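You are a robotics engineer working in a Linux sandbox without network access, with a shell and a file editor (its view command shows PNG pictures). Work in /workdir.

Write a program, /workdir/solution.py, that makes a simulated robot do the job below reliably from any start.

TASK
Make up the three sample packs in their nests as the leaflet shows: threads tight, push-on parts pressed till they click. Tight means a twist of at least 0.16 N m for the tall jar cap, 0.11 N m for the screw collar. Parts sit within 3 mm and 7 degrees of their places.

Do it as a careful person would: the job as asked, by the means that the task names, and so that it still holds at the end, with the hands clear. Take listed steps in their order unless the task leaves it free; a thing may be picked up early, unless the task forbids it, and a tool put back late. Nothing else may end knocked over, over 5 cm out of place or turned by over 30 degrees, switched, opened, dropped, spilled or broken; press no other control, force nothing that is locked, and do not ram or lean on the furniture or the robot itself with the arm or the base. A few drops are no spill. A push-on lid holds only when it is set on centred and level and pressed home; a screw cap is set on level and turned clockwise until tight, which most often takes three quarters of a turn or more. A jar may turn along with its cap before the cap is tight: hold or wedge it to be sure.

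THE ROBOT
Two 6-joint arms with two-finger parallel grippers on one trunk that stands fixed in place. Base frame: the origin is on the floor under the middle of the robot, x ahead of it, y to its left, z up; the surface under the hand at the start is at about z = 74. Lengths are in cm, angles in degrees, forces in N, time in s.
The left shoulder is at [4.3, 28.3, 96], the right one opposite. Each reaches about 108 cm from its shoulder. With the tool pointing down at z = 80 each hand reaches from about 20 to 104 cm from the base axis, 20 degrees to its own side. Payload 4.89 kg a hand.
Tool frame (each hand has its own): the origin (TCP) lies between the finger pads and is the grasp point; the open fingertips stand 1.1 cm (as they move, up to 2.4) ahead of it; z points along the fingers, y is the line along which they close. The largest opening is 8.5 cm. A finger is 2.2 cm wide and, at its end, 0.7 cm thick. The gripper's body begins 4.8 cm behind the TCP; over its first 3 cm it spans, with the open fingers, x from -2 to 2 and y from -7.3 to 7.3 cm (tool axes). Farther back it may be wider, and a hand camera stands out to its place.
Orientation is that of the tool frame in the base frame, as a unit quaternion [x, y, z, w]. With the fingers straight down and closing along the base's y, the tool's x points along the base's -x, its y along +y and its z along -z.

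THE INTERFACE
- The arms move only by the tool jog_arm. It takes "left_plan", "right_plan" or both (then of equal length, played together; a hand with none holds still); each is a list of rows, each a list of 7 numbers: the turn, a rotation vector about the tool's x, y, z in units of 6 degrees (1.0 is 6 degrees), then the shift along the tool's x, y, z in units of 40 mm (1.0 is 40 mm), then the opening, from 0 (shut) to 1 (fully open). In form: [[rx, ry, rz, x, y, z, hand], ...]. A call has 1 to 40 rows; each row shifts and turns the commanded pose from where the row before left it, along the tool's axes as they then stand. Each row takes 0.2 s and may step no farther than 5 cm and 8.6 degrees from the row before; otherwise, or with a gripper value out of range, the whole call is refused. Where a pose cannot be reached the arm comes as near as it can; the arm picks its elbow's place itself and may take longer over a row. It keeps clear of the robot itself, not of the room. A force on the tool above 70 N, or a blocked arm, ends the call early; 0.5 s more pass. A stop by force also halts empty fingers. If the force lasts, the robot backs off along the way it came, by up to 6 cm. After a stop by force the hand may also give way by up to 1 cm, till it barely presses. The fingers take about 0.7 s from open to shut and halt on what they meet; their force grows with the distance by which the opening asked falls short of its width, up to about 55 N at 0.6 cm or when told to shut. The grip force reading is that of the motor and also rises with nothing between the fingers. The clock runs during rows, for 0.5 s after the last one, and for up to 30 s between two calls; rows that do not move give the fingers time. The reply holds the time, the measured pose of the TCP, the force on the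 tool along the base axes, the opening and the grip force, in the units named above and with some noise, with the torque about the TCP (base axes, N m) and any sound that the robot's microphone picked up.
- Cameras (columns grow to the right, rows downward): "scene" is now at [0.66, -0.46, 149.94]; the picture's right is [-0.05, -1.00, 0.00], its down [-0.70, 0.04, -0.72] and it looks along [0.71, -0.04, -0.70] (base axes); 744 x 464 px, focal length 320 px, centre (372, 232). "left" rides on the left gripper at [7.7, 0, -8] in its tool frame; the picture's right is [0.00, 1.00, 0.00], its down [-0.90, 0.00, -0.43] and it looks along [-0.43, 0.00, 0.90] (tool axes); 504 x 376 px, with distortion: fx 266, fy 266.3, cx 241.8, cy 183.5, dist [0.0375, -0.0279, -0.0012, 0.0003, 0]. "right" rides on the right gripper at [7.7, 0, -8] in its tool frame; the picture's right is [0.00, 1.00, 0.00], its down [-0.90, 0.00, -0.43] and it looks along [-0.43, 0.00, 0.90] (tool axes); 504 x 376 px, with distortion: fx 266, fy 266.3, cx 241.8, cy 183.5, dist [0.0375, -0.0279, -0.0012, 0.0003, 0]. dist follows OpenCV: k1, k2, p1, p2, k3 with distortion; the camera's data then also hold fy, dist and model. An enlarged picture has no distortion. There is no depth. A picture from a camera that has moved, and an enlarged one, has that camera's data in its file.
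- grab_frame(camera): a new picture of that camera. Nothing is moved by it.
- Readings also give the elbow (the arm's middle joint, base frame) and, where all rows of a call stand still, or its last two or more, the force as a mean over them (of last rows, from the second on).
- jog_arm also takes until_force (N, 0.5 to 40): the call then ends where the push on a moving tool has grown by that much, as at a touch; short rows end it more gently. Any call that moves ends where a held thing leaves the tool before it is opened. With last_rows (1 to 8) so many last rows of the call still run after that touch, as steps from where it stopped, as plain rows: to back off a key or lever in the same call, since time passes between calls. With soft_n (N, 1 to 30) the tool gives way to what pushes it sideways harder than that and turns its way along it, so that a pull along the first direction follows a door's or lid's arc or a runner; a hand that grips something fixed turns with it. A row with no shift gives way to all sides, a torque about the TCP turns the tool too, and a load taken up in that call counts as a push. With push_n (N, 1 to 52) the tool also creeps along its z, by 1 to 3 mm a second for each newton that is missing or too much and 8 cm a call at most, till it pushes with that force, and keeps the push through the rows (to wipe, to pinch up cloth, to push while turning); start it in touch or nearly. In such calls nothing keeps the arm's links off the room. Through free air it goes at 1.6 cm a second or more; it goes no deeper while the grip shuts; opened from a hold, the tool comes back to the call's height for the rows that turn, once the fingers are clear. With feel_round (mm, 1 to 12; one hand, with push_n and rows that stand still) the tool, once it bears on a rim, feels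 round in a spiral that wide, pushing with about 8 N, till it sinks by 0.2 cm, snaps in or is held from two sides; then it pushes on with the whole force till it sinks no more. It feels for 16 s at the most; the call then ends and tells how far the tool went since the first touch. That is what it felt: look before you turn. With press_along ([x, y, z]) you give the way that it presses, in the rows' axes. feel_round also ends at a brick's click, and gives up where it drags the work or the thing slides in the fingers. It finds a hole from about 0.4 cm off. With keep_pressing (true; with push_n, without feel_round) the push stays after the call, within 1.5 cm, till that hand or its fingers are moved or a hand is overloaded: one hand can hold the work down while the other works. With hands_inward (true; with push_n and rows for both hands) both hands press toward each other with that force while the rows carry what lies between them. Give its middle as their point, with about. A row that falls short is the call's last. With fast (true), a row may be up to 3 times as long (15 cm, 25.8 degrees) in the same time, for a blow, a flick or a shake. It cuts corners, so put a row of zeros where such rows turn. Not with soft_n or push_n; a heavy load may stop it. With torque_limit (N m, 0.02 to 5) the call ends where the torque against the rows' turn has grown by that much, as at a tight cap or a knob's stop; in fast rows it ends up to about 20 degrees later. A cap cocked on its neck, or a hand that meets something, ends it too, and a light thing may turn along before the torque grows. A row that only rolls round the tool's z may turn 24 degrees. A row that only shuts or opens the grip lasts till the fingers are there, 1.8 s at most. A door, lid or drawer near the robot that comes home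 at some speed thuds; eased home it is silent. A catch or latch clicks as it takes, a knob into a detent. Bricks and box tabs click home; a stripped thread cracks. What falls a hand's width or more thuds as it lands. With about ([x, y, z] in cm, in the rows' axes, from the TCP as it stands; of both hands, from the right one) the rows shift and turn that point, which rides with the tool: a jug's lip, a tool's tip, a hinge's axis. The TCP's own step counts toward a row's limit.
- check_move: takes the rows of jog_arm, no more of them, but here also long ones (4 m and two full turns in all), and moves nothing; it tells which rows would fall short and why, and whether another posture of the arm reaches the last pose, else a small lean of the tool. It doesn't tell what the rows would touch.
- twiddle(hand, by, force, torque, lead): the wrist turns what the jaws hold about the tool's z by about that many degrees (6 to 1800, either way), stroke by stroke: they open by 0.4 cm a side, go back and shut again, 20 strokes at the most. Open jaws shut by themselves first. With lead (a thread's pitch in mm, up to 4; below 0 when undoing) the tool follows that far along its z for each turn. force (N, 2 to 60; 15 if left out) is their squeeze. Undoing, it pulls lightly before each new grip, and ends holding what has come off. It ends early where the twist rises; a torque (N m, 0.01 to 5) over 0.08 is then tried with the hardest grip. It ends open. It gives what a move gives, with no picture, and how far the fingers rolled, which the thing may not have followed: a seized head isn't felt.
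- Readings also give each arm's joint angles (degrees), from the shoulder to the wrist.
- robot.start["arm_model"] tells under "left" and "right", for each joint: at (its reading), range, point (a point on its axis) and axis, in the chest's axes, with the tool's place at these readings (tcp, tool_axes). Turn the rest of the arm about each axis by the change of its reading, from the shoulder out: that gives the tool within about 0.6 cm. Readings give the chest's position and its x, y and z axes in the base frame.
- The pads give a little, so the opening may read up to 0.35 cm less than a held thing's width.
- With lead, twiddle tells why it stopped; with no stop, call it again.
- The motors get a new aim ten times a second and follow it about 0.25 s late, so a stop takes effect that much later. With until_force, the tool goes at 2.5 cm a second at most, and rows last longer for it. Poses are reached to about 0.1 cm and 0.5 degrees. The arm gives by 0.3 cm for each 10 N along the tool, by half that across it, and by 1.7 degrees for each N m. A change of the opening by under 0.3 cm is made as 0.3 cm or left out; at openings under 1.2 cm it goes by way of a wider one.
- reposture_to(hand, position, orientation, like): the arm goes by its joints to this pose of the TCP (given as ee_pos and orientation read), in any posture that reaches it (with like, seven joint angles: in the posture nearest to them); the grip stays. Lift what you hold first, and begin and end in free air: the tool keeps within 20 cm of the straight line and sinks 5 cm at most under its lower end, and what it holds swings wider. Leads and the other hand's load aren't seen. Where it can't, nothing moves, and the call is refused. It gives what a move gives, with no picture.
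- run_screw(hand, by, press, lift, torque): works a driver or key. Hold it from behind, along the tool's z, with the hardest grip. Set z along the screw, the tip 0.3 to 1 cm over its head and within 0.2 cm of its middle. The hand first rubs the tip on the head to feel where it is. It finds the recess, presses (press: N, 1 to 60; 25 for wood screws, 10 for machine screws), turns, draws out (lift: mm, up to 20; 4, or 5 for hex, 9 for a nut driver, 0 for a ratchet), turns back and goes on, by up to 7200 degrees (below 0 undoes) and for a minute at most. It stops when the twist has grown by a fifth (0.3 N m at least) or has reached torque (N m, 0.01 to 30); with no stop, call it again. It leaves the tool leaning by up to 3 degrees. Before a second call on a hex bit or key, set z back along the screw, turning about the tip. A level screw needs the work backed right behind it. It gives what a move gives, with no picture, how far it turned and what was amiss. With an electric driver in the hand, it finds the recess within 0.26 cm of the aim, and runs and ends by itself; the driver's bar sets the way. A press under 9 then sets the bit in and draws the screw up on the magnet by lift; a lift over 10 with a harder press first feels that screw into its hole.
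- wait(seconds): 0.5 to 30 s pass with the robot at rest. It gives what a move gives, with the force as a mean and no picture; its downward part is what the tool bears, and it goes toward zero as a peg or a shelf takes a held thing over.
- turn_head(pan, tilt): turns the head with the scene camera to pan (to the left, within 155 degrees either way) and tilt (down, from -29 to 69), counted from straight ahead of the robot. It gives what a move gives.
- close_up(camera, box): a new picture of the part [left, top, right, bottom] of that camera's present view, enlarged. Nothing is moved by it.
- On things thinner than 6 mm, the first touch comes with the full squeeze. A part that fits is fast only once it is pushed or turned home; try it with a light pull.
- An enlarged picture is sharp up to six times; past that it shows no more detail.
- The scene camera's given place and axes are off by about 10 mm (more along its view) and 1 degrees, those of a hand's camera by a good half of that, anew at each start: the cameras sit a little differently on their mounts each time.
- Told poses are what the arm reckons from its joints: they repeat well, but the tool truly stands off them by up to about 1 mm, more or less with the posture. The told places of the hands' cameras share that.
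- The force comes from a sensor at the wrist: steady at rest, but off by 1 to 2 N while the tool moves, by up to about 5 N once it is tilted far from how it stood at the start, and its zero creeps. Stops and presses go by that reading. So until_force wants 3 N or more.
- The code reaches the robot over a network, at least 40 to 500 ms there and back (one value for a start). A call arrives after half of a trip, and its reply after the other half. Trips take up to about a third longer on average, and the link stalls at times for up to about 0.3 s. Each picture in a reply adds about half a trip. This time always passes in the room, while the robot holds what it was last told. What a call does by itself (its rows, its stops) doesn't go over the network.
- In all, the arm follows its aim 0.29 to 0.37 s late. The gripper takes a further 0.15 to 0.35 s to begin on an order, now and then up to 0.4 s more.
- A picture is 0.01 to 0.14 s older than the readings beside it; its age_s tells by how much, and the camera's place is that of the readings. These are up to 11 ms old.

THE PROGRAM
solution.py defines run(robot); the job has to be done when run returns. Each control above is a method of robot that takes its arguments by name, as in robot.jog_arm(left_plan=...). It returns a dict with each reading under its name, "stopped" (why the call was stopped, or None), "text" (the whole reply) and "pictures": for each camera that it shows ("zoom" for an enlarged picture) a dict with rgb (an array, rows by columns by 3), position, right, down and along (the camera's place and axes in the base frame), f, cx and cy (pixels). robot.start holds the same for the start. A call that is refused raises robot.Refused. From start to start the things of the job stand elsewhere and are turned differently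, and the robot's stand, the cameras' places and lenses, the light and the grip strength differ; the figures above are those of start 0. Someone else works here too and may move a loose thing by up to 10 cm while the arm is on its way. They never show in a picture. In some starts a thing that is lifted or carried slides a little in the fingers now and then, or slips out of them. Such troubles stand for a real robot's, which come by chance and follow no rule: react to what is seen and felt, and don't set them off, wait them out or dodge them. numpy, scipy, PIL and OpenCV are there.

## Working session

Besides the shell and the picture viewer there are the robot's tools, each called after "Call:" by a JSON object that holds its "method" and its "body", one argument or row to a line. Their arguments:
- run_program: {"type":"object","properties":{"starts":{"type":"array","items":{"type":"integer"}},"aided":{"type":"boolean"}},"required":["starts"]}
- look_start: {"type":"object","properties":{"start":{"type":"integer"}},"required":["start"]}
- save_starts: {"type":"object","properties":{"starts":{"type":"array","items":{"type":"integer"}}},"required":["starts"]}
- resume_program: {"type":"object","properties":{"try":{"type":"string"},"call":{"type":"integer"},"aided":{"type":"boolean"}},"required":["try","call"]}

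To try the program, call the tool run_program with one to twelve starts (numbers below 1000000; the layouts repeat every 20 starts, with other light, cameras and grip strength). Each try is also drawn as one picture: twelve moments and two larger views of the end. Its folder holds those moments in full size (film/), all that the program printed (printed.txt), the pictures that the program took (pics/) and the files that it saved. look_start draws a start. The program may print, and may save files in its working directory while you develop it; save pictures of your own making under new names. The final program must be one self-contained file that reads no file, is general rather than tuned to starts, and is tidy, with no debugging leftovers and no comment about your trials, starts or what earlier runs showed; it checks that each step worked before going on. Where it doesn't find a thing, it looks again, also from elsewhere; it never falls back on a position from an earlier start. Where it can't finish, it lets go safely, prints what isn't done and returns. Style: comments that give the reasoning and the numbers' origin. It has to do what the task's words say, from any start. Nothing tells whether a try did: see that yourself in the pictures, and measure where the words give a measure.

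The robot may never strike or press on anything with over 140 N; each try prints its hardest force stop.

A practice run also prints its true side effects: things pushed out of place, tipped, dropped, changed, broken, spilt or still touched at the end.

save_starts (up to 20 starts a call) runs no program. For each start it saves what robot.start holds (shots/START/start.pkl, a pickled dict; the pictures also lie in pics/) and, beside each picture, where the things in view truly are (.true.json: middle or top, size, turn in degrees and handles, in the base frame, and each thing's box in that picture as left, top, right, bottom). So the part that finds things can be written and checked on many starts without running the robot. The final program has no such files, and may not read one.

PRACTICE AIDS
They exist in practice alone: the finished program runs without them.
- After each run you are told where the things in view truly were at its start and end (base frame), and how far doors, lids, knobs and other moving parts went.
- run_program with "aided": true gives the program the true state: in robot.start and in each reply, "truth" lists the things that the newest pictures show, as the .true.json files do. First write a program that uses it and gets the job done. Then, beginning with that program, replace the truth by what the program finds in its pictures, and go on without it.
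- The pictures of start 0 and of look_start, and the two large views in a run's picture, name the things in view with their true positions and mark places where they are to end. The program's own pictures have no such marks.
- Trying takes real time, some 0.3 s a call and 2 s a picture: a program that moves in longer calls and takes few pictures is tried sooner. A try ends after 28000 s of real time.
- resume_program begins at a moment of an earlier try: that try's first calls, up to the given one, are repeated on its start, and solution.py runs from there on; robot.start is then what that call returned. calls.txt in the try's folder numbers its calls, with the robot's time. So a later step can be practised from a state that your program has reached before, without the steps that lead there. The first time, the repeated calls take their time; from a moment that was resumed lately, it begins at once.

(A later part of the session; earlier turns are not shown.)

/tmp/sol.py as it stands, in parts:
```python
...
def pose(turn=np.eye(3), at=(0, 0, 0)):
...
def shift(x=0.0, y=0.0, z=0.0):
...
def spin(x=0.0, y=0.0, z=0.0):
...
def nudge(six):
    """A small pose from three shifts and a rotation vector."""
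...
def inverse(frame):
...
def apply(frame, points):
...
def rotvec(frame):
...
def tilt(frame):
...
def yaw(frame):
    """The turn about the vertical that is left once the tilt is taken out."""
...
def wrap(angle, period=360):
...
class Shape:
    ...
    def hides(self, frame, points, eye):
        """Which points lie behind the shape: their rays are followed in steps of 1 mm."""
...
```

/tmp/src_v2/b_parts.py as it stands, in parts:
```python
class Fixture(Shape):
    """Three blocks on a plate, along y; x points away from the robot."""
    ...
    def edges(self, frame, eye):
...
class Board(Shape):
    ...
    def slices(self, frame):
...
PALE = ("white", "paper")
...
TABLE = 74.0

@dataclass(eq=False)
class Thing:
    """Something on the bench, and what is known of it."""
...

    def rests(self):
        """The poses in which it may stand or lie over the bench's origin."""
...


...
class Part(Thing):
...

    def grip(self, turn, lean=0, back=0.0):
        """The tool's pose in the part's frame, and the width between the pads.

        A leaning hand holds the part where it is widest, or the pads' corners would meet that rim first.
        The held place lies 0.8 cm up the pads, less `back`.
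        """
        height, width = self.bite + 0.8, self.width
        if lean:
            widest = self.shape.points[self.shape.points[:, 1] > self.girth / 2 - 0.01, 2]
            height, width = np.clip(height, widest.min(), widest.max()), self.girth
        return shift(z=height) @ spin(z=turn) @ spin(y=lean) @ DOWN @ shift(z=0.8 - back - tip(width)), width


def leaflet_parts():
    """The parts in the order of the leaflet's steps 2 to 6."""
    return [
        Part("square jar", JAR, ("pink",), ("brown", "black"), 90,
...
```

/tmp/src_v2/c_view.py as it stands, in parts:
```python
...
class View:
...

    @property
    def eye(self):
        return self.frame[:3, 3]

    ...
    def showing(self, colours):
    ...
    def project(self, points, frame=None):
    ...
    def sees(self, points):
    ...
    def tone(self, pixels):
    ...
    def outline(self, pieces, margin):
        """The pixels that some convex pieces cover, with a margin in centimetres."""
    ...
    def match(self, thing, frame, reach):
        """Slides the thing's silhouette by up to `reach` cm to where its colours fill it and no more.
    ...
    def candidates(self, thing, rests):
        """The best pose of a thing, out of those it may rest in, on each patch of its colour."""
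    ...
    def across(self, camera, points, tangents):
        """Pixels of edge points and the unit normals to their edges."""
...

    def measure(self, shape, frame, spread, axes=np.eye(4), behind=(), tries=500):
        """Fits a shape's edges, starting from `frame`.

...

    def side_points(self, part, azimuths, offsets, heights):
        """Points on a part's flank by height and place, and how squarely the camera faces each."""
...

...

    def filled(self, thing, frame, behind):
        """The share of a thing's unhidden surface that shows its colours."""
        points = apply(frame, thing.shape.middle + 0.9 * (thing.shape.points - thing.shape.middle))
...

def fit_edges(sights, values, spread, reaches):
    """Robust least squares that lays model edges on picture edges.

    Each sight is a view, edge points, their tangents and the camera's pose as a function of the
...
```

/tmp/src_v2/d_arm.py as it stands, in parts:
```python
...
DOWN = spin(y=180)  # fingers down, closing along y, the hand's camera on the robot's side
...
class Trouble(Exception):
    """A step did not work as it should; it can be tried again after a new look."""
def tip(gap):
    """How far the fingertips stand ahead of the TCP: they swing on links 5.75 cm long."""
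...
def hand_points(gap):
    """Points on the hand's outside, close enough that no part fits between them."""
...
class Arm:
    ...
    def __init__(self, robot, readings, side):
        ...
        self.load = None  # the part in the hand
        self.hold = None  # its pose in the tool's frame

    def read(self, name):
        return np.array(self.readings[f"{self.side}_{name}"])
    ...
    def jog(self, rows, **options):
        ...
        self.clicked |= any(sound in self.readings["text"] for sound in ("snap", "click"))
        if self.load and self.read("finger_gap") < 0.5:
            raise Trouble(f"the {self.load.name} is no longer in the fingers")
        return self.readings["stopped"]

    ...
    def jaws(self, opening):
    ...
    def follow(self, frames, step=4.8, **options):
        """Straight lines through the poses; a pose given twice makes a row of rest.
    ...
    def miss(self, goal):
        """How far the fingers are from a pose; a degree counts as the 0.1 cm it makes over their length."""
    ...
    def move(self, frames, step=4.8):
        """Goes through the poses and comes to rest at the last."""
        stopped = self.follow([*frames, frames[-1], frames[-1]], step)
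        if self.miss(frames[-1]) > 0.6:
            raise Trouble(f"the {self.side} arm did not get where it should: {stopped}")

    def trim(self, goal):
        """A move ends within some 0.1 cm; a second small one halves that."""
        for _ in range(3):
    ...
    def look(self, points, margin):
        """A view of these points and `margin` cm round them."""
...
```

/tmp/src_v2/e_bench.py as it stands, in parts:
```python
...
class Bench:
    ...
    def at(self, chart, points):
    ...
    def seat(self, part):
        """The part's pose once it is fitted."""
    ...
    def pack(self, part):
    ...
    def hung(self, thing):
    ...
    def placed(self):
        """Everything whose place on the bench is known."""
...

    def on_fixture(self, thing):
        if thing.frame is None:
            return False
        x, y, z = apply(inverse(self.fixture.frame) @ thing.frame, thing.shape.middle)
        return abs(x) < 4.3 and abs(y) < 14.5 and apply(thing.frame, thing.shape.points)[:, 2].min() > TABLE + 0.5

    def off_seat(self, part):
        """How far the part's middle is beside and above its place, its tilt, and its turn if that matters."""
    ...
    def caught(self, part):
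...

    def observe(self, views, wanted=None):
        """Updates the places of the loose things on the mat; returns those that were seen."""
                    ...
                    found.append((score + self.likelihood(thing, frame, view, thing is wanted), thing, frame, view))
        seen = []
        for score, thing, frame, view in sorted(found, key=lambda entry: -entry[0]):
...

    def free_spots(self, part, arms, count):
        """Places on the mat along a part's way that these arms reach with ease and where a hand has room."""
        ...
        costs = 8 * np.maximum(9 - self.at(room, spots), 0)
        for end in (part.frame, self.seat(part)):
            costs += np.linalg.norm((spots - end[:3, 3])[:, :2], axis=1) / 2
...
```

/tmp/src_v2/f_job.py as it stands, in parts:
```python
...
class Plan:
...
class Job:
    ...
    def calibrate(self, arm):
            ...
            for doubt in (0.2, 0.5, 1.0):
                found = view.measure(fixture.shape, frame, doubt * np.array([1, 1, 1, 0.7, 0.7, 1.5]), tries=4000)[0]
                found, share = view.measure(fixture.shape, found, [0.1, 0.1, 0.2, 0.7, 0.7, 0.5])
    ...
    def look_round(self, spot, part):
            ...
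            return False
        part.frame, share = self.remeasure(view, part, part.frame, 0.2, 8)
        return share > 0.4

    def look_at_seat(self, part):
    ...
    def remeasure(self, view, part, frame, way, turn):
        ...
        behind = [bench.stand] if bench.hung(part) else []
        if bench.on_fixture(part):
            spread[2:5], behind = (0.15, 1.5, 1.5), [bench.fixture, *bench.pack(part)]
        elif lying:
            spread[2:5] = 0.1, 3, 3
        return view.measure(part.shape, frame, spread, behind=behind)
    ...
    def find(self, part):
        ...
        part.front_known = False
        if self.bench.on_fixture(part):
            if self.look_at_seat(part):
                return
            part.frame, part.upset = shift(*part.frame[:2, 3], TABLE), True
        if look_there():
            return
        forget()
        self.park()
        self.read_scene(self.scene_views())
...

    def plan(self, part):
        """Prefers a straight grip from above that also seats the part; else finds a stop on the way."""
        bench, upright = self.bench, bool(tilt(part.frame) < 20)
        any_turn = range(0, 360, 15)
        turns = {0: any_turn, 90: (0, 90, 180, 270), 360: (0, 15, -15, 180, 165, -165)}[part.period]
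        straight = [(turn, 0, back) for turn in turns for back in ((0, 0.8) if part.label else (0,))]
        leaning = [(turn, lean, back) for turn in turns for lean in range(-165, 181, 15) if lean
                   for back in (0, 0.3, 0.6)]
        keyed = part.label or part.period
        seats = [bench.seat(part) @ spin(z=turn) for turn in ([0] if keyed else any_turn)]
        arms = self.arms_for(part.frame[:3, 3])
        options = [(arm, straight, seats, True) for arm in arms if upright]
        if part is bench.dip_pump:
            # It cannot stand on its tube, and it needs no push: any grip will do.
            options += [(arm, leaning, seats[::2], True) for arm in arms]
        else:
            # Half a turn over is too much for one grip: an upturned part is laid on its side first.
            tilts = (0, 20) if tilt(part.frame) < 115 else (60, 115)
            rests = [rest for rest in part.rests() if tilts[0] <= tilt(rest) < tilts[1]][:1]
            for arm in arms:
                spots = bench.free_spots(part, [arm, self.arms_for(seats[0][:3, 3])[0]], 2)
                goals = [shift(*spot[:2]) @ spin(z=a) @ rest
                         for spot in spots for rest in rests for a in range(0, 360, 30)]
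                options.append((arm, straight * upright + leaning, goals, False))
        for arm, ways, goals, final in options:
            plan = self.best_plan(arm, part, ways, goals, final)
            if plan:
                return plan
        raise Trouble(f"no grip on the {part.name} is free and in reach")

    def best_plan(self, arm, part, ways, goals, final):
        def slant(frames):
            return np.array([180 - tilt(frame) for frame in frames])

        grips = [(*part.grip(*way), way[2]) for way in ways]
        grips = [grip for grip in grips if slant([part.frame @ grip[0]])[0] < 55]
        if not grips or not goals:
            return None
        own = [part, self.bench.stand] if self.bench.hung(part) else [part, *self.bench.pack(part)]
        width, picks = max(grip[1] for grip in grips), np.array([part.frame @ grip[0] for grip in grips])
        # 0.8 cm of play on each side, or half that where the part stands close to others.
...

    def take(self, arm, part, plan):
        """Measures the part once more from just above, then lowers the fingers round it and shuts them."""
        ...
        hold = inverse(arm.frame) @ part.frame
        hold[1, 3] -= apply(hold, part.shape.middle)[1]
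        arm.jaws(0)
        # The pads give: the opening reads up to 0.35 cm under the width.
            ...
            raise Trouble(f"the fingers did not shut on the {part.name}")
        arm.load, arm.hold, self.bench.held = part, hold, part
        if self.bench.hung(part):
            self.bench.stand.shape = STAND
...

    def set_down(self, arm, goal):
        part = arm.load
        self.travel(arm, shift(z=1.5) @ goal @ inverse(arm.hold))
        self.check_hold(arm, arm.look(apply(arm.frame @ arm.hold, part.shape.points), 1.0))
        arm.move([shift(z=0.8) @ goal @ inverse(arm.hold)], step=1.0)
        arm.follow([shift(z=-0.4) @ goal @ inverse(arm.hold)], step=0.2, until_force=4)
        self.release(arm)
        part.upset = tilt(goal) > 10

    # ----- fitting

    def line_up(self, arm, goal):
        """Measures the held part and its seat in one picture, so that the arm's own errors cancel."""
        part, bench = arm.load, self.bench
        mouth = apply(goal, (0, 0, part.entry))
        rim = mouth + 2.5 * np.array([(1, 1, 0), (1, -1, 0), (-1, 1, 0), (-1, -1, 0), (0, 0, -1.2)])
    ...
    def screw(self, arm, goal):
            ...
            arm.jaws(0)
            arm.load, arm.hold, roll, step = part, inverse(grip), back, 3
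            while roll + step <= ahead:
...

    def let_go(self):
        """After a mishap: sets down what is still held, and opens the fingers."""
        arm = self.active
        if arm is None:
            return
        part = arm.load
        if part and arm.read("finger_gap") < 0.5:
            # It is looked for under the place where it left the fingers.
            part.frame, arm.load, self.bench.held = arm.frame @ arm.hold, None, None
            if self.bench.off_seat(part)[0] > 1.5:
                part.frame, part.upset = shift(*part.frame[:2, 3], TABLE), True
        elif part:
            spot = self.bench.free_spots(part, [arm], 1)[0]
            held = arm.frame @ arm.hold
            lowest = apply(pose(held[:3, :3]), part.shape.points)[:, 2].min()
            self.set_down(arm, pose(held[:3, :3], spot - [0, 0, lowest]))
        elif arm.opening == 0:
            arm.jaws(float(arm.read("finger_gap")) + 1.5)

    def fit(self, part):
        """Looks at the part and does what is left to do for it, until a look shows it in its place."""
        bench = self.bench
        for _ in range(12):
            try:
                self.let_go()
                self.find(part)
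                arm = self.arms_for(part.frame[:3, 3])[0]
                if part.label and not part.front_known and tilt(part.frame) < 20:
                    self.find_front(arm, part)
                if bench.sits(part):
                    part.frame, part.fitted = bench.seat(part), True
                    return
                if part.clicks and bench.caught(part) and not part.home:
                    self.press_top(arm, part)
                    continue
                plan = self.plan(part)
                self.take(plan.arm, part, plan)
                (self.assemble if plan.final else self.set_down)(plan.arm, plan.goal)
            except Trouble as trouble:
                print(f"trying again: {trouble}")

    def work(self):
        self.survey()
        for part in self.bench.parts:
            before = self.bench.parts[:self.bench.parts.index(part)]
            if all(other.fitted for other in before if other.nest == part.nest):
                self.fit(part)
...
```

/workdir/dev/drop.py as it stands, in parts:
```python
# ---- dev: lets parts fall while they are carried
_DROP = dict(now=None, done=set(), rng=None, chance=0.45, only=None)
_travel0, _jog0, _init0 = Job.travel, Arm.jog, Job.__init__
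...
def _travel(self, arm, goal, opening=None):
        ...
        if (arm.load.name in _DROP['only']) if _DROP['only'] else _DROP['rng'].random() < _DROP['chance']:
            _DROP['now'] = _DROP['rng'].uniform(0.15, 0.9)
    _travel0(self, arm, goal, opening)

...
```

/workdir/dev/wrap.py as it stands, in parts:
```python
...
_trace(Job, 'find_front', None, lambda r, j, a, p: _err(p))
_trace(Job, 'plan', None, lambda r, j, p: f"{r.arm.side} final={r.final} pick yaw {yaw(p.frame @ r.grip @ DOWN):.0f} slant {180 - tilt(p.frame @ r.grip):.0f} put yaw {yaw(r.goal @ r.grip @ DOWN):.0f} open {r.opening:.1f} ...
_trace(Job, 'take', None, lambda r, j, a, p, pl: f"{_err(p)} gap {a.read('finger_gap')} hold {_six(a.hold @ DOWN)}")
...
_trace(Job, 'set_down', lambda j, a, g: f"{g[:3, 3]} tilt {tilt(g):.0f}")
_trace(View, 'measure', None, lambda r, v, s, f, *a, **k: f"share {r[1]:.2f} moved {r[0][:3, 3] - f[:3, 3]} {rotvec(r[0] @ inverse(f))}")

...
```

View /tmp/a.png

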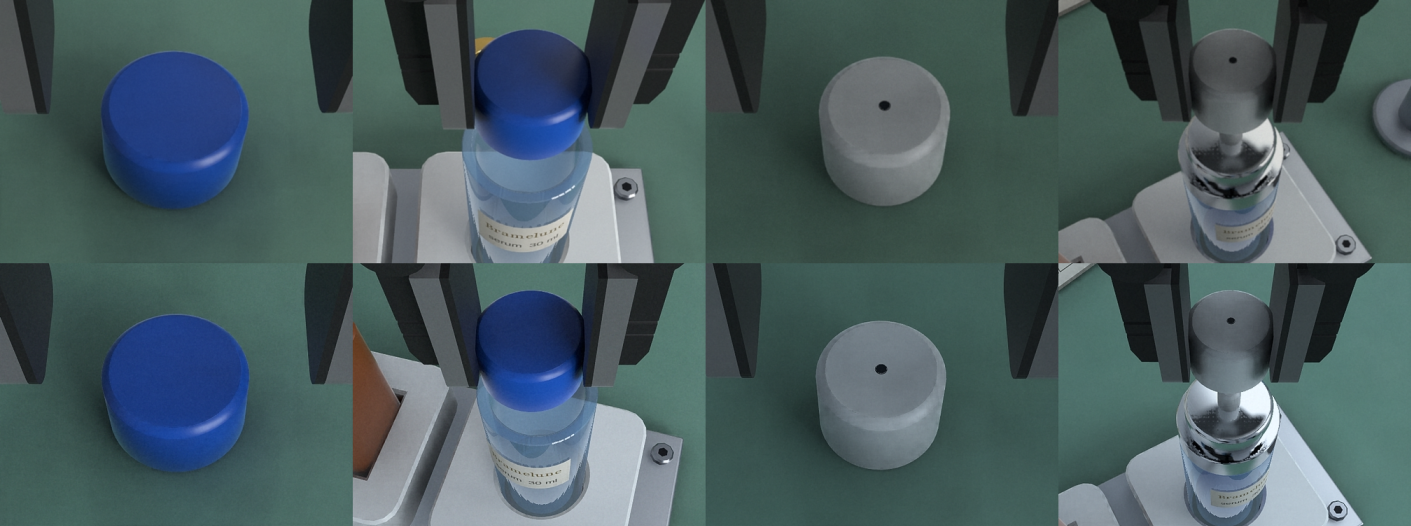

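```bash
cd /workdir && export OPENBLAS_NUM_THREADS=1; cat > /tmp/e5.py <<'E'
exec(open('/workdir/dev/ed.py').read())
# ---- parts
between('b_parts.py','    def rests(self):','@dataclass(eq=False)\nclass Part','''    def lying(self, turn):
        """Turned this way, and lowered until it touches z = 0, with its middle over the origin."""
        drop = -apply(turn, self.shape.points - self.shape.middle)[:, 2].min()
        return shift(z=drop) @ turn @ shift(*-self.shape.middle)

    def rests(self):
        """The poses in which it may stand or lie on the mat, over the bench's origin."""
        # It comes to rest at the tilts where its middle is lowest. A spout can also tip
        # onto its nose, and on its side it rolls by 14 degrees until the nose touches.
        turns = [(np.eye(4), self.period)]
        for side in (14, 166, 90) if self.period == 360 else (0,):
            tilted = [spin(x=angle) @ spin(z=side) for angle in range(0, 183, 2) if self.upset]
            drops = [apply(self.lying(turn), self.shape.middle)[2] for turn in tilted]
            turns += [(turn, 360 if tilt(turn) < 179 else self.period)
                      for turn, before, drop, after in zip(tilted[1:], drops, drops[1:], drops[2:])
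                      if before >= drop < after]
        return [shift(z=TABLE) @ spin(z=angle) @ self.lying(turn)
                for turn, period in turns for angle in range(0, period or 1, 15)]


''')
between('b_parts.py','    @property\n    def girth','def leaflet_parts','''    def grip(self, turn, lean=0, back=0.0):
        """The tool's pose in the part's frame, and the width between the pads.

        A leaning hand holds the part where it is widest, or the pads' corners would meet that rim first.
        The held place lies 0.8 cm up the pads, less `back`.
        """
        place, width = (0, 0, self.bite + 0.8), self.width
        if lean:
            points = apply(spin(z=-turn), self.shape.points)
            touched = [points[across > across.max() - 0.03] for across in (points[:, 1], -points[:, 1])]
            low, high = np.max([p.min(0) for p in touched], 0), np.min([p.max(0) for p in touched], 0)
            place, width = (*(low + high)[:2] / 2, np.clip(place[2], low[2], high[2])), np.ptp(points[:, 1])
        return spin(z=turn) @ shift(*place) @ spin(y=lean) @ DOWN @ shift(z=0.8 - back - tip(width)), width


''')
# ---- view: measure becomes a function of several views
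between('c_view.py','    def measure(self, shape','    def side_points','')
between('c_view.py','\n    def filled','\n\ndef fit_edges','')
s=open('/workdir/src/c_view.py').read()
s+='''

def measure(views, shape, frame, spread, axes=np.eye(4), behind=(), tries=500):
    """Fits a shape's edges to some views, starting from `frame`.

    `spread` tells how far off that may be, as shifts along and turns about `axes`;
    `behind` lists things that may hide some of it.
    Returns the pose and the share of the edge points that the pictures bear out.
    """
    spread, middle = np.maximum(spread, 1e-3), apply(frame, shape.middle)
    pivot, scale = pose(axes[:3, :3], middle), views[0].scale(middle)

    def moved(six):
        return pivot @ nudge(six) @ inverse(pivot)

    def sight(view, six):
        points, tangents = shape.edges(moved(six) @ frame, view.eye)
        seen = view.sees(points)
        for thing in behind:
            seen &= ~thing.shape.hides(thing.frame, points, view.eye)
        back = inverse(moved(six))
        return (view, apply(back, points[seen]), tangents[seen] @ back[:3, :3].T,
                lambda values: inverse(moved(values)) @ view.frame)

    six = np.zeros(6)
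    sights = [sight(view, six) for view in views]
    if min(len(points) for _, points, _, _ in sights) < 15:
        return frame, 0.0
    # Trial poses first, so that the fit does not settle on a neighbouring edge.
    scatter = np.random.default_rng(0).standard_normal((tries, 6)) * np.linspace(0, 1.5, tries)[:, None] ** 0.5
    for share, reach in ((1.0, 0.10), (0.35, 0.05)):
        trials = six + share * scatter * spread
        turns = Rotation.from_rotvec(trials[:, 3:], degrees=True).as_matrix().transpose(0, 2, 1)
        worth = -0.004 * ((trials / spread) ** 2).sum(1)
        for view, points, tangents, _ in sights:
            pixels = view.project(apply(pivot, apply(inverse(pivot), points) @ turns + trials[:, None, :3]))
            step = view.across(view.frame, points, tangents)[1] * max(reach * scale, 1.5)
            change = np.linalg.norm(view.tone(pixels + step) - view.tone(pixels - step), axis=2)
            worth += (change / (change + 1)).mean(1) / len(views)
        six = trials[worth.argmax()]
    for reach in (0.09, 0.05):
        six, share = fit_edges([sight(view, six) for view in views], six, spread, [max(reach * scale, 2.0)] * 2)
    return moved(six) @ frame, share
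'''
open('/workdir/src/c_view.py','w').write(s)
s=open('/workdir/src/f_job.py').read().replace('view.measure(','measure([view], '); open('/workdir/src/f_job.py','w').write(s)
# ---- arm
sub('d_arm.py','''        self.hold = None  # its pose in the tool's frame
''','''        self.hold = None  # its pose in the tool's frame
        self.width = 0.0  # the gap that the fingers shut to on it
''')
sub('d_arm.py','''        if self.load and self.read("finger_gap") < 0.5:
            raise Trouble(f"the {self.load.name} is no longer in the fingers")
''','''        if self.load and self.read("finger_gap") < self.width - 0.4:
            raise Trouble(f"the {self.load.name} has slipped")
''')
sub('d_arm.py','''        if self.miss(frames[-1]) > 0.6:
            raise Trouble(f"the {self.side} arm did not get where it should: {stopped}")
''','''        if self.miss(frames[-1]) > 0.6:
            if stopped:
                self.follow([shift(z=3) @ self.frame], step=1.0)
            raise Trouble(f"the {self.side} arm did not get where it should")
''')
# ---- bench
between('e_bench.py','    def observe(self','        seen = []','''    def loose(self):
        return [thing for thing in (self.stand, *self.parts)
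                if not (thing is self.held or self.hung(thing) or self.on_fixture(thing))]

    def mask(self, view, wanted):
        """Blinds a view to the packs, and to fixture and leaflet where pale: pale parts look the same."""
        for thing in self.placed():
            if thing not in self.loose() and not self.hung(thing) and thing is not wanted:
                pale = view.showing(PALE) if thing in (self.fixture, self.leaflet) else 1
                view.blind |= view.outline(thing.shape.slices(thing.frame), 0.6) & pale
        return view

    def observe(self, views, wanted=None):
        """Updates the places of the loose things on the mat; returns those that were seen."""
        found = []
        for view in views:
            self.mask(view, wanted)
            for thing in self.loose():
                for frame, score in view.candidates(thing, thing.rests()):
                    found.append((score + self.likelihood(thing, frame, view, thing is wanted), thing, frame, view))
''')
between('e_bench.py','    def free_spots','        for end in','''    def room(self, part):
        """For each cell, how far it is to the mat's edge or to anything but this part."""
        free = np.uint8(self.heights([part]) == 0) & self.mat
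        return cv2.distanceTransform(free, cv2.DIST_L2, 3) * self.CELL

    def free_spots(self, part, arms, count):
        """Places on the mat along a part's way that these arms reach with ease and where a hand has room."""
        spots = np.array([(x, y, TABLE) for x in range(36, 90, 3) for y in range(-60, 61, 3)], float)
        costs = 8 * np.maximum(10 - self.at(self.room(part), spots), 0)
''')
# ---- job
sub('f_job.py','''        part.frame, share = self.remeasure(view, part, part.frame, 0.2, 8)
        return share > 0.4
''','''        if part.upset and sought is part:
            return self.study(arm, part)
        part.frame, share = self.remeasure(view, part, part.frame, 0.2, 8)
        return share > 0.55

    def study(self, arm, part):
        """Settles how a fallen part lies, from close views down on it and onto both its ends."""
        bench, shape, views, fits = self.bench, part.shape, [], []
        middle = apply(part.frame, shape.middle)
        along = wrap(yaw(part.frame) + 90, 180) if 45 < tilt(part.frame) < 135 else 70
        for turn, angle in ((0, 5), (along, 40), (wrap(along + 180), 40)):
            if self.aim(arm, middle, turn + np.array([0, 20, -20, 40, -40, 60, -60]), angle, [20, 23, 26]):
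                views.append(bench.mask(arm.look(middle, shape.size + 2), part))
                if len(views) == 1:
                    part.frame = views[0].match(part, part.frame, 4)[0]
                    middle = apply(part.frame, shape.middle)
        if not views:
            return False
        # It may have landed on the fixture's blocks or in a pocket.
        levels = (0, Fixture.FLOOR, Fixture.TOP) if bench.over_fixture(middle) else (0,)
        guesses = []
        for rest, level in product(part.rests(), levels):
            frame, score = views[0].match(part, shift(*middle[:2], level) @ rest, 2)
            guesses.append((score + sum(view.match(part, frame, 0.3)[1] for view in views[1:]), frame))
        tried = []
        for score, frame in sorted(guesses, key=lambda entry: -entry[0]):
            if len(tried) < 8 and all(frame[:3, 2] @ other[:3, 2] < 0.9 for other in tried):
                tried.append(frame)
                for doubt in (1, 0.3):
                    frame, share = measure(views, shape, frame, doubt * np.array([0.3, 0.3, 0.3, 7, 7, 7]), tries=2000)
                # An open end shows more edges than a shut one, so it is their number that counts.
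                count = sum(len(shape.edges(frame, view.eye)[0]) for view in views)
                fits.append((count * (share - 0.55), frame))
        evidence, part.frame = max(fits, key=lambda entry: entry[0])
        return evidence > 0
''')
sub('e_bench.py','''    def on_fixture(self, thing):
        if thing.frame is None:
            return False
        x, y, z = apply(inverse(self.fixture.frame) @ thing.frame, thing.shape.middle)
        return abs(x) < 4.3 and abs(y) < 14.5 and apply(thing.frame, thing.shape.points)[:, 2].min() > TABLE + 0.5
''','''    def over_fixture(self, spot):
        return (abs(apply(inverse(self.fixture.frame), spot)[:2]) < (4.6, 14.5)).all()

    def on_fixture(self, thing):
        """Whether a part was let go at its place, or has been seen there."""
        return (thing in self.parts and thing.frame is not None
                and self.off_seat(thing)[0] < 1.5 and tilt(thing.frame) < 20 and thing.frame[2, 3] > TABLE + 0.7)
''')
sub('f_job.py','''        if bench.on_fixture(part):
            spread[2:5], behind = (0.15, 1.5, 1.5), [bench.fixture, *bench.pack(part)]
        elif lying:
''','''        if bench.on_fixture(part):
            spread[2:5], behind = (0.15, 1.5, 1.5), [bench.fixture, *bench.pack(part)]
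        elif part.upset:
''')
between('f_job.py','    def plan(self, part):','    def take(self','''    def plan(self, part):
        """Prefers a straight grip from above that also seats the part; else finds a stop on the way."""
        bench, arms, upright = self.bench, self.arms_for(part.frame[:3, 3]), tilt(part.frame) < 15
        any_turn = range(0, 360, 15)
        # A spout is held across its nose, or along it if it lies on its side.
        nose = [turn + more for turn in ((0, 180) if upright else (0, 90, 180, 270)) for more in (0, 15, -15)]
        turns = {0: any_turn, 90: (0, 90, 180, 270), 360: nose}[part.period]
        straight = [(*part.grip(turn, 0, back), back)
                    for turn in turns for back in ((0, 0.8) if part.label else (0,)) if upright]
        leaning = [(*part.grip(turn, lean, back), back)
                   for turn in turns for lean in range(-175, 180, 10) for back in (0, 0.3, 0.6)]
        seats = [bench.seat(part) @ spin(z=turn) for turn in ([0] if part.label or part.period else any_turn)]
        seating = [(arm, straight, seats, True) for arm in arms]
        righting, shifting = [], []
        for arm in arms:
            spots = bench.free_spots(part, [arm, self.arms_for(seats[0][:3, 3])[0]], 2)
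            # Half a turn is too much for one grip: an upturned part is let go on its side, and tips.
            lie = part.lying(spin(x=80 * (tilt(part.frame) > 110)))
            goals = [shift(*spot) @ spin(z=turn) @ lie for spot in spots for turn in range(0, 360, 30)]
            # The dip pump cannot stand on its tube, and it needs no push: any grip will seat it.
            righting.append((arm, leaning, seats[::2], True) if part is bench.dip_pump
                            else (arm, straight + leaning, goals, False))
            # A hand that rights a part leans low over its top end, so that end is laid towards the robot.
            heading = np.degrees(np.arctan2(part.frame[1, 2], part.frame[0, 2]))
            goals = [shift(*spot) @ part.lying(spin(z=turn - heading) @ pose(part.frame[:3, :3]))
                     for spot in spots for turn in (150, 180, 210)]
            shifting.append((arm, leaning, goals, False))
        cramped = not upright and bench.at(bench.room(part), apply(part.frame, part.shape.middle)) < 7
        for option in seating + (shifting + righting if cramped else righting + shifting):
            plan = self.best_plan(part, *option)
            if plan:
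                return plan
        raise Trouble(f"no grip on the {part.name} is free and in reach")

    def best_plan(self, part, arm, grips, goals, final):
        def slant(frames):
            return np.array([180 - tilt(frame) for frame in frames])

        # The pads have to stand upright, and a hand that leans by more than 55 degrees meets the bench.
        grips = [grip for grip in grips if abs((part.frame @ grip[0])[2, 1]) < 0.3
                 and slant([part.frame @ grip[0], goals[0] @ grip[0]]).max() < 57]
        if not grips:
            return None
        own = [part, self.bench.stand] if self.bench.hung(part) else [part, *self.bench.pack(part)]
        width, picks = max(grip[1] for grip in grips), np.array([part.frame @ grip[0] for grip in grips])
        # 0.8 cm of play on each side, or half that where the part stands close to others.
        for opening in (width + 1.6, width + 0.8):
            costs, joints = self.bench.crowding(arm, picks, opening, own, lift=4.0)
            costs += (slant(picks) / 25 + 8 * abs(picks[:, 2, 1]) + [2 * grip[2] for grip in grips]
                      + abs(joints - arm.joints)[:, 5] / 300)
            pairs = [(i, goal) for i in np.argsort(costs)[:30] if costs[i] < np.inf for goal in goals]
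            if not pairs:
                continue
            chosen = [i for i, _ in pairs]
            puts = [shift(z=part.short * final) @ goal @ grips[i][0] for i, goal in pairs]
            lift = part.entry - part.short + 2 if final else 4.0
            totals, ends = self.bench.crowding(arm, puts, width + 1.0, own, lift)
            totals += costs[chosen] + slant(puts) / 25 + abs(ends - joints[chosen])[:, 5] / 200
            # The camera sees most from the robot's side, and the arm has most room there.
            totals += abs(ends[:, 5]) / 300
            if totals.min() < np.inf:
                i, goal = pairs[totals.argmin()]
                return Plan(arm, grips[i][0], grips[i][1], opening, goal, final)
        return None

''')
sub('f_job.py','''        hold[1, 3] -= apply(hold, part.shape.middle)[1]
''','''        hold[1, 3] -= (hold @ plan.grip)[1, 3]
''')
sub('f_job.py','''        arm.load, arm.hold, self.bench.held = part, hold, part
''','''        arm.load, arm.hold, arm.width, self.bench.held = part, hold, arm.read("finger_gap"), part
''')
between('f_job.py','    def set_down(self','    # ----- fitting','''    def set_down(self, arm, goal):
        part = arm.load
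        self.travel(arm, shift(z=2) @ goal @ inverse(arm.hold))
        self.check_hold(arm, arm.look(apply(arm.frame @ arm.hold, part.shape.points), 1.0))
        arm.move([shift(z=1.2) @ goal @ inverse(arm.hold)], step=1.0)
        self.lower(arm)
        part.upset = tilt(goal) > 5

    def lower(self, arm):
        """Lowers the load, or else the fingertips, until they touch, and lets go."""
        way = apply(arm.frame, hand_points(arm.width))[:, 2].min() - TABLE
        arm.follow([shift(z=-way) @ arm.frame], step=0.25, until_force=4)
        self.release(arm)

''')
between('f_job.py','    def let_go(self):','    def fit(self','''    def let_go(self):
        """After a mishap: sets down what is still held, and opens the fingers."""
        arm = self.active
        if arm is None:
            return
        part, gap = arm.load, float(arm.read("finger_gap"))
        if part and gap < 0.3:
            # It is looked for under the place where it left the fingers.
            part.frame, part.upset, arm.load, self.bench.held = arm.frame @ arm.hold, True, None, None
        elif part:
            if gap < arm.width - 0.4:
                # It was caught again by a thinner place, and may hang as low as from its very top.
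                top = apply(arm.hold, part.shape.points)[:, 2].min()
                arm.hold, arm.width = shift(z=tip(gap) - top) @ arm.hold, gap
            lie = part.lying(pose((arm.frame @ arm.hold)[:3, :3]))
            try:
                self.set_down(arm, shift(*self.bench.free_spots(part, [arm], 1)[0]) @ lie)
            except Trouble:
                arm.width = 0.0
                self.lower(arm)
            part.upset = True
        elif arm.opening == 0 and gap > 0.3:
            arm.jaws(gap + 1.5)

''')
sub('f_job.py','''        if self.bench.on_fixture(part):
            if self.look_at_seat(part):
                return
            part.frame, part.upset = shift(*part.frame[:2, 3], TABLE), True
        if look_there():
''','''        if self.bench.on_fixture(part):
            if self.look_at_seat(part):
                return
            part.upset = True
        if part.upset and part.frame is not None and not self.bench.hung(part):
            part.frame = shift(*apply(part.frame, part.shape.middle)[:2], TABLE)
        if look_there():
''')
between('f_job.py','    def fit(self','    def work','''    def fit(self, part):
        """Looks at the part and does what is left to do for it, until a look shows it in its place."""
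        bench, troubles = self.bench, []
        # An upturned part in a tight place takes five rounds; the same trouble four times over will not mend.
        for _ in range(16):
            try:
                self.let_go()
                self.find(part)
                arm = self.arms_for(part.frame[:3, 3])[0]
                if part.label and not part.front_known and tilt(part.frame) < 15:
                    self.find_front(arm, part)
                if bench.sits(part):
                    part.frame, part.fitted = bench.seat(part), True
                    return
                if part.clicks and bench.caught(part) and not part.home:
                    self.press_top(arm, part)
                    continue
                plan = self.plan(part)
                self.take(plan.arm, part, plan)
                (self.assemble if plan.final else self.set_down)(plan.arm, plan.goal)
            except Trouble as trouble:
                print(f"trying again: {trouble}")
                troubles.append(str(trouble))
                if troubles.count(str(trouble)) == 4:
                    return

''')
sub('f_job.py','''            arm.load, arm.hold, roll, step = part''','''            arm.load, arm.hold, roll, step = part''')
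E
python3 /tmp/e5.py; python3 - <<'E'
s=open('/workdir/dev/wrap.py').read()
i=s.index("_trace(View, 'measure'"); j=s.index('\n',i)
s=s[:i]+'''_measure0 = measure


def measure(views, shape, f, *a, **k):
    r = _measure0(views, shape, f, *a, **k)
    if len(views) == 1:
        _say(f"measure -> share {r[1]:.2f} moved {r[0][:3, 3] - f[:3, 3]} {rotvec(r[0] @ inverse(f))}")
    return r


_trace(Job, 'study', None, lambda r, j, a, p: f"{r} {_err(p)}")'''+s[j:]
s=s.replace("put yaw {yaw(r.goal @ r.grip @ DOWN):.0f} open","put yaw {yaw(r.goal @ r.grip @ DOWN):.0f} slant {180 - tilt(r.goal @ r.grip):.0f} tilt {tilt(r.goal):.0f} open")
open('/workdir/dev/wrap.py','w').write(s)
s=open('/workdir/dev/drop.py').read()
s=s.replace("chance=0.45","chance=1.0")
s=s.replace("            _DROP['now'] = _DROP['rng'].uniform(0.15, 0.9)\n","            arm.move([shift(z=_DROP['rng'].uniform(1, 8)) @ arm.frame])\n            _DROP['now'] = _DROP['rng'].uniform(0.15, 0.7)\n")
open('/workdir/dev/drop.py','w').write(s)
E
cat > /tmp/t1.py <<'E'
exec(open('/workdir/dev/load.py').read())
b=Bench()
for p in b.parts:
    p.upset=True; t=time.time(); R=p.rests(); print(p.name,len(R),sorted({round(tilt(r)) for r in R}),f'{time.time()-t:.2f}s')
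E
python3 /tmp/t1.py; python3 dev/plans.py 7 9 13
```

```text
square jar 36 [0, 90, 180] 0.01s
square bottle 36 [0, 90, 180] 0.01s
airless barrel 26 [0, 90, 180] 0.01s
refill pod 26 [0, 86, 180] 0.01s
dip tube pump 26 [0, 82, 180] 0.01s
follower piston 26 [0, 90, 180] 0.01s
sealing disc 26 [0, 144, 180] 0.01s
screw collar 26 [0, 90, 180] 0.01s
airless pump 74 [0, 90, 112, 142, 180] 0.01s
tall jar cap 26 [0, 90, 180] 0.01s
spout head 144 [0, 90, 180] 0.02s
airless actuator 26 [0, 90, 180] 0.01s
blue overcap 26 [0, 90, 180] 0.01s
7 [0.606 1.024] [68.802  1.322] True ['airless barrel:via [ 94.6 -31. ]->[ 66. -33.] slant 15 0.7s']
9 [-2.674 -3.071] [73.578 -8.899] True ['airless actuator:via [76.3 22.1]->[57.  0.] slant 0 0.8s', 'airless actuator:other', 'blue overcap:via [77.1 37.1]->[57. -3.] slant 0 0.9s']
13 [3.929 1.781] [79.108  0.339] True ['square bottle:via [ 99.7 -38.4]->[63.  3.] slant 15 0.3s']
```

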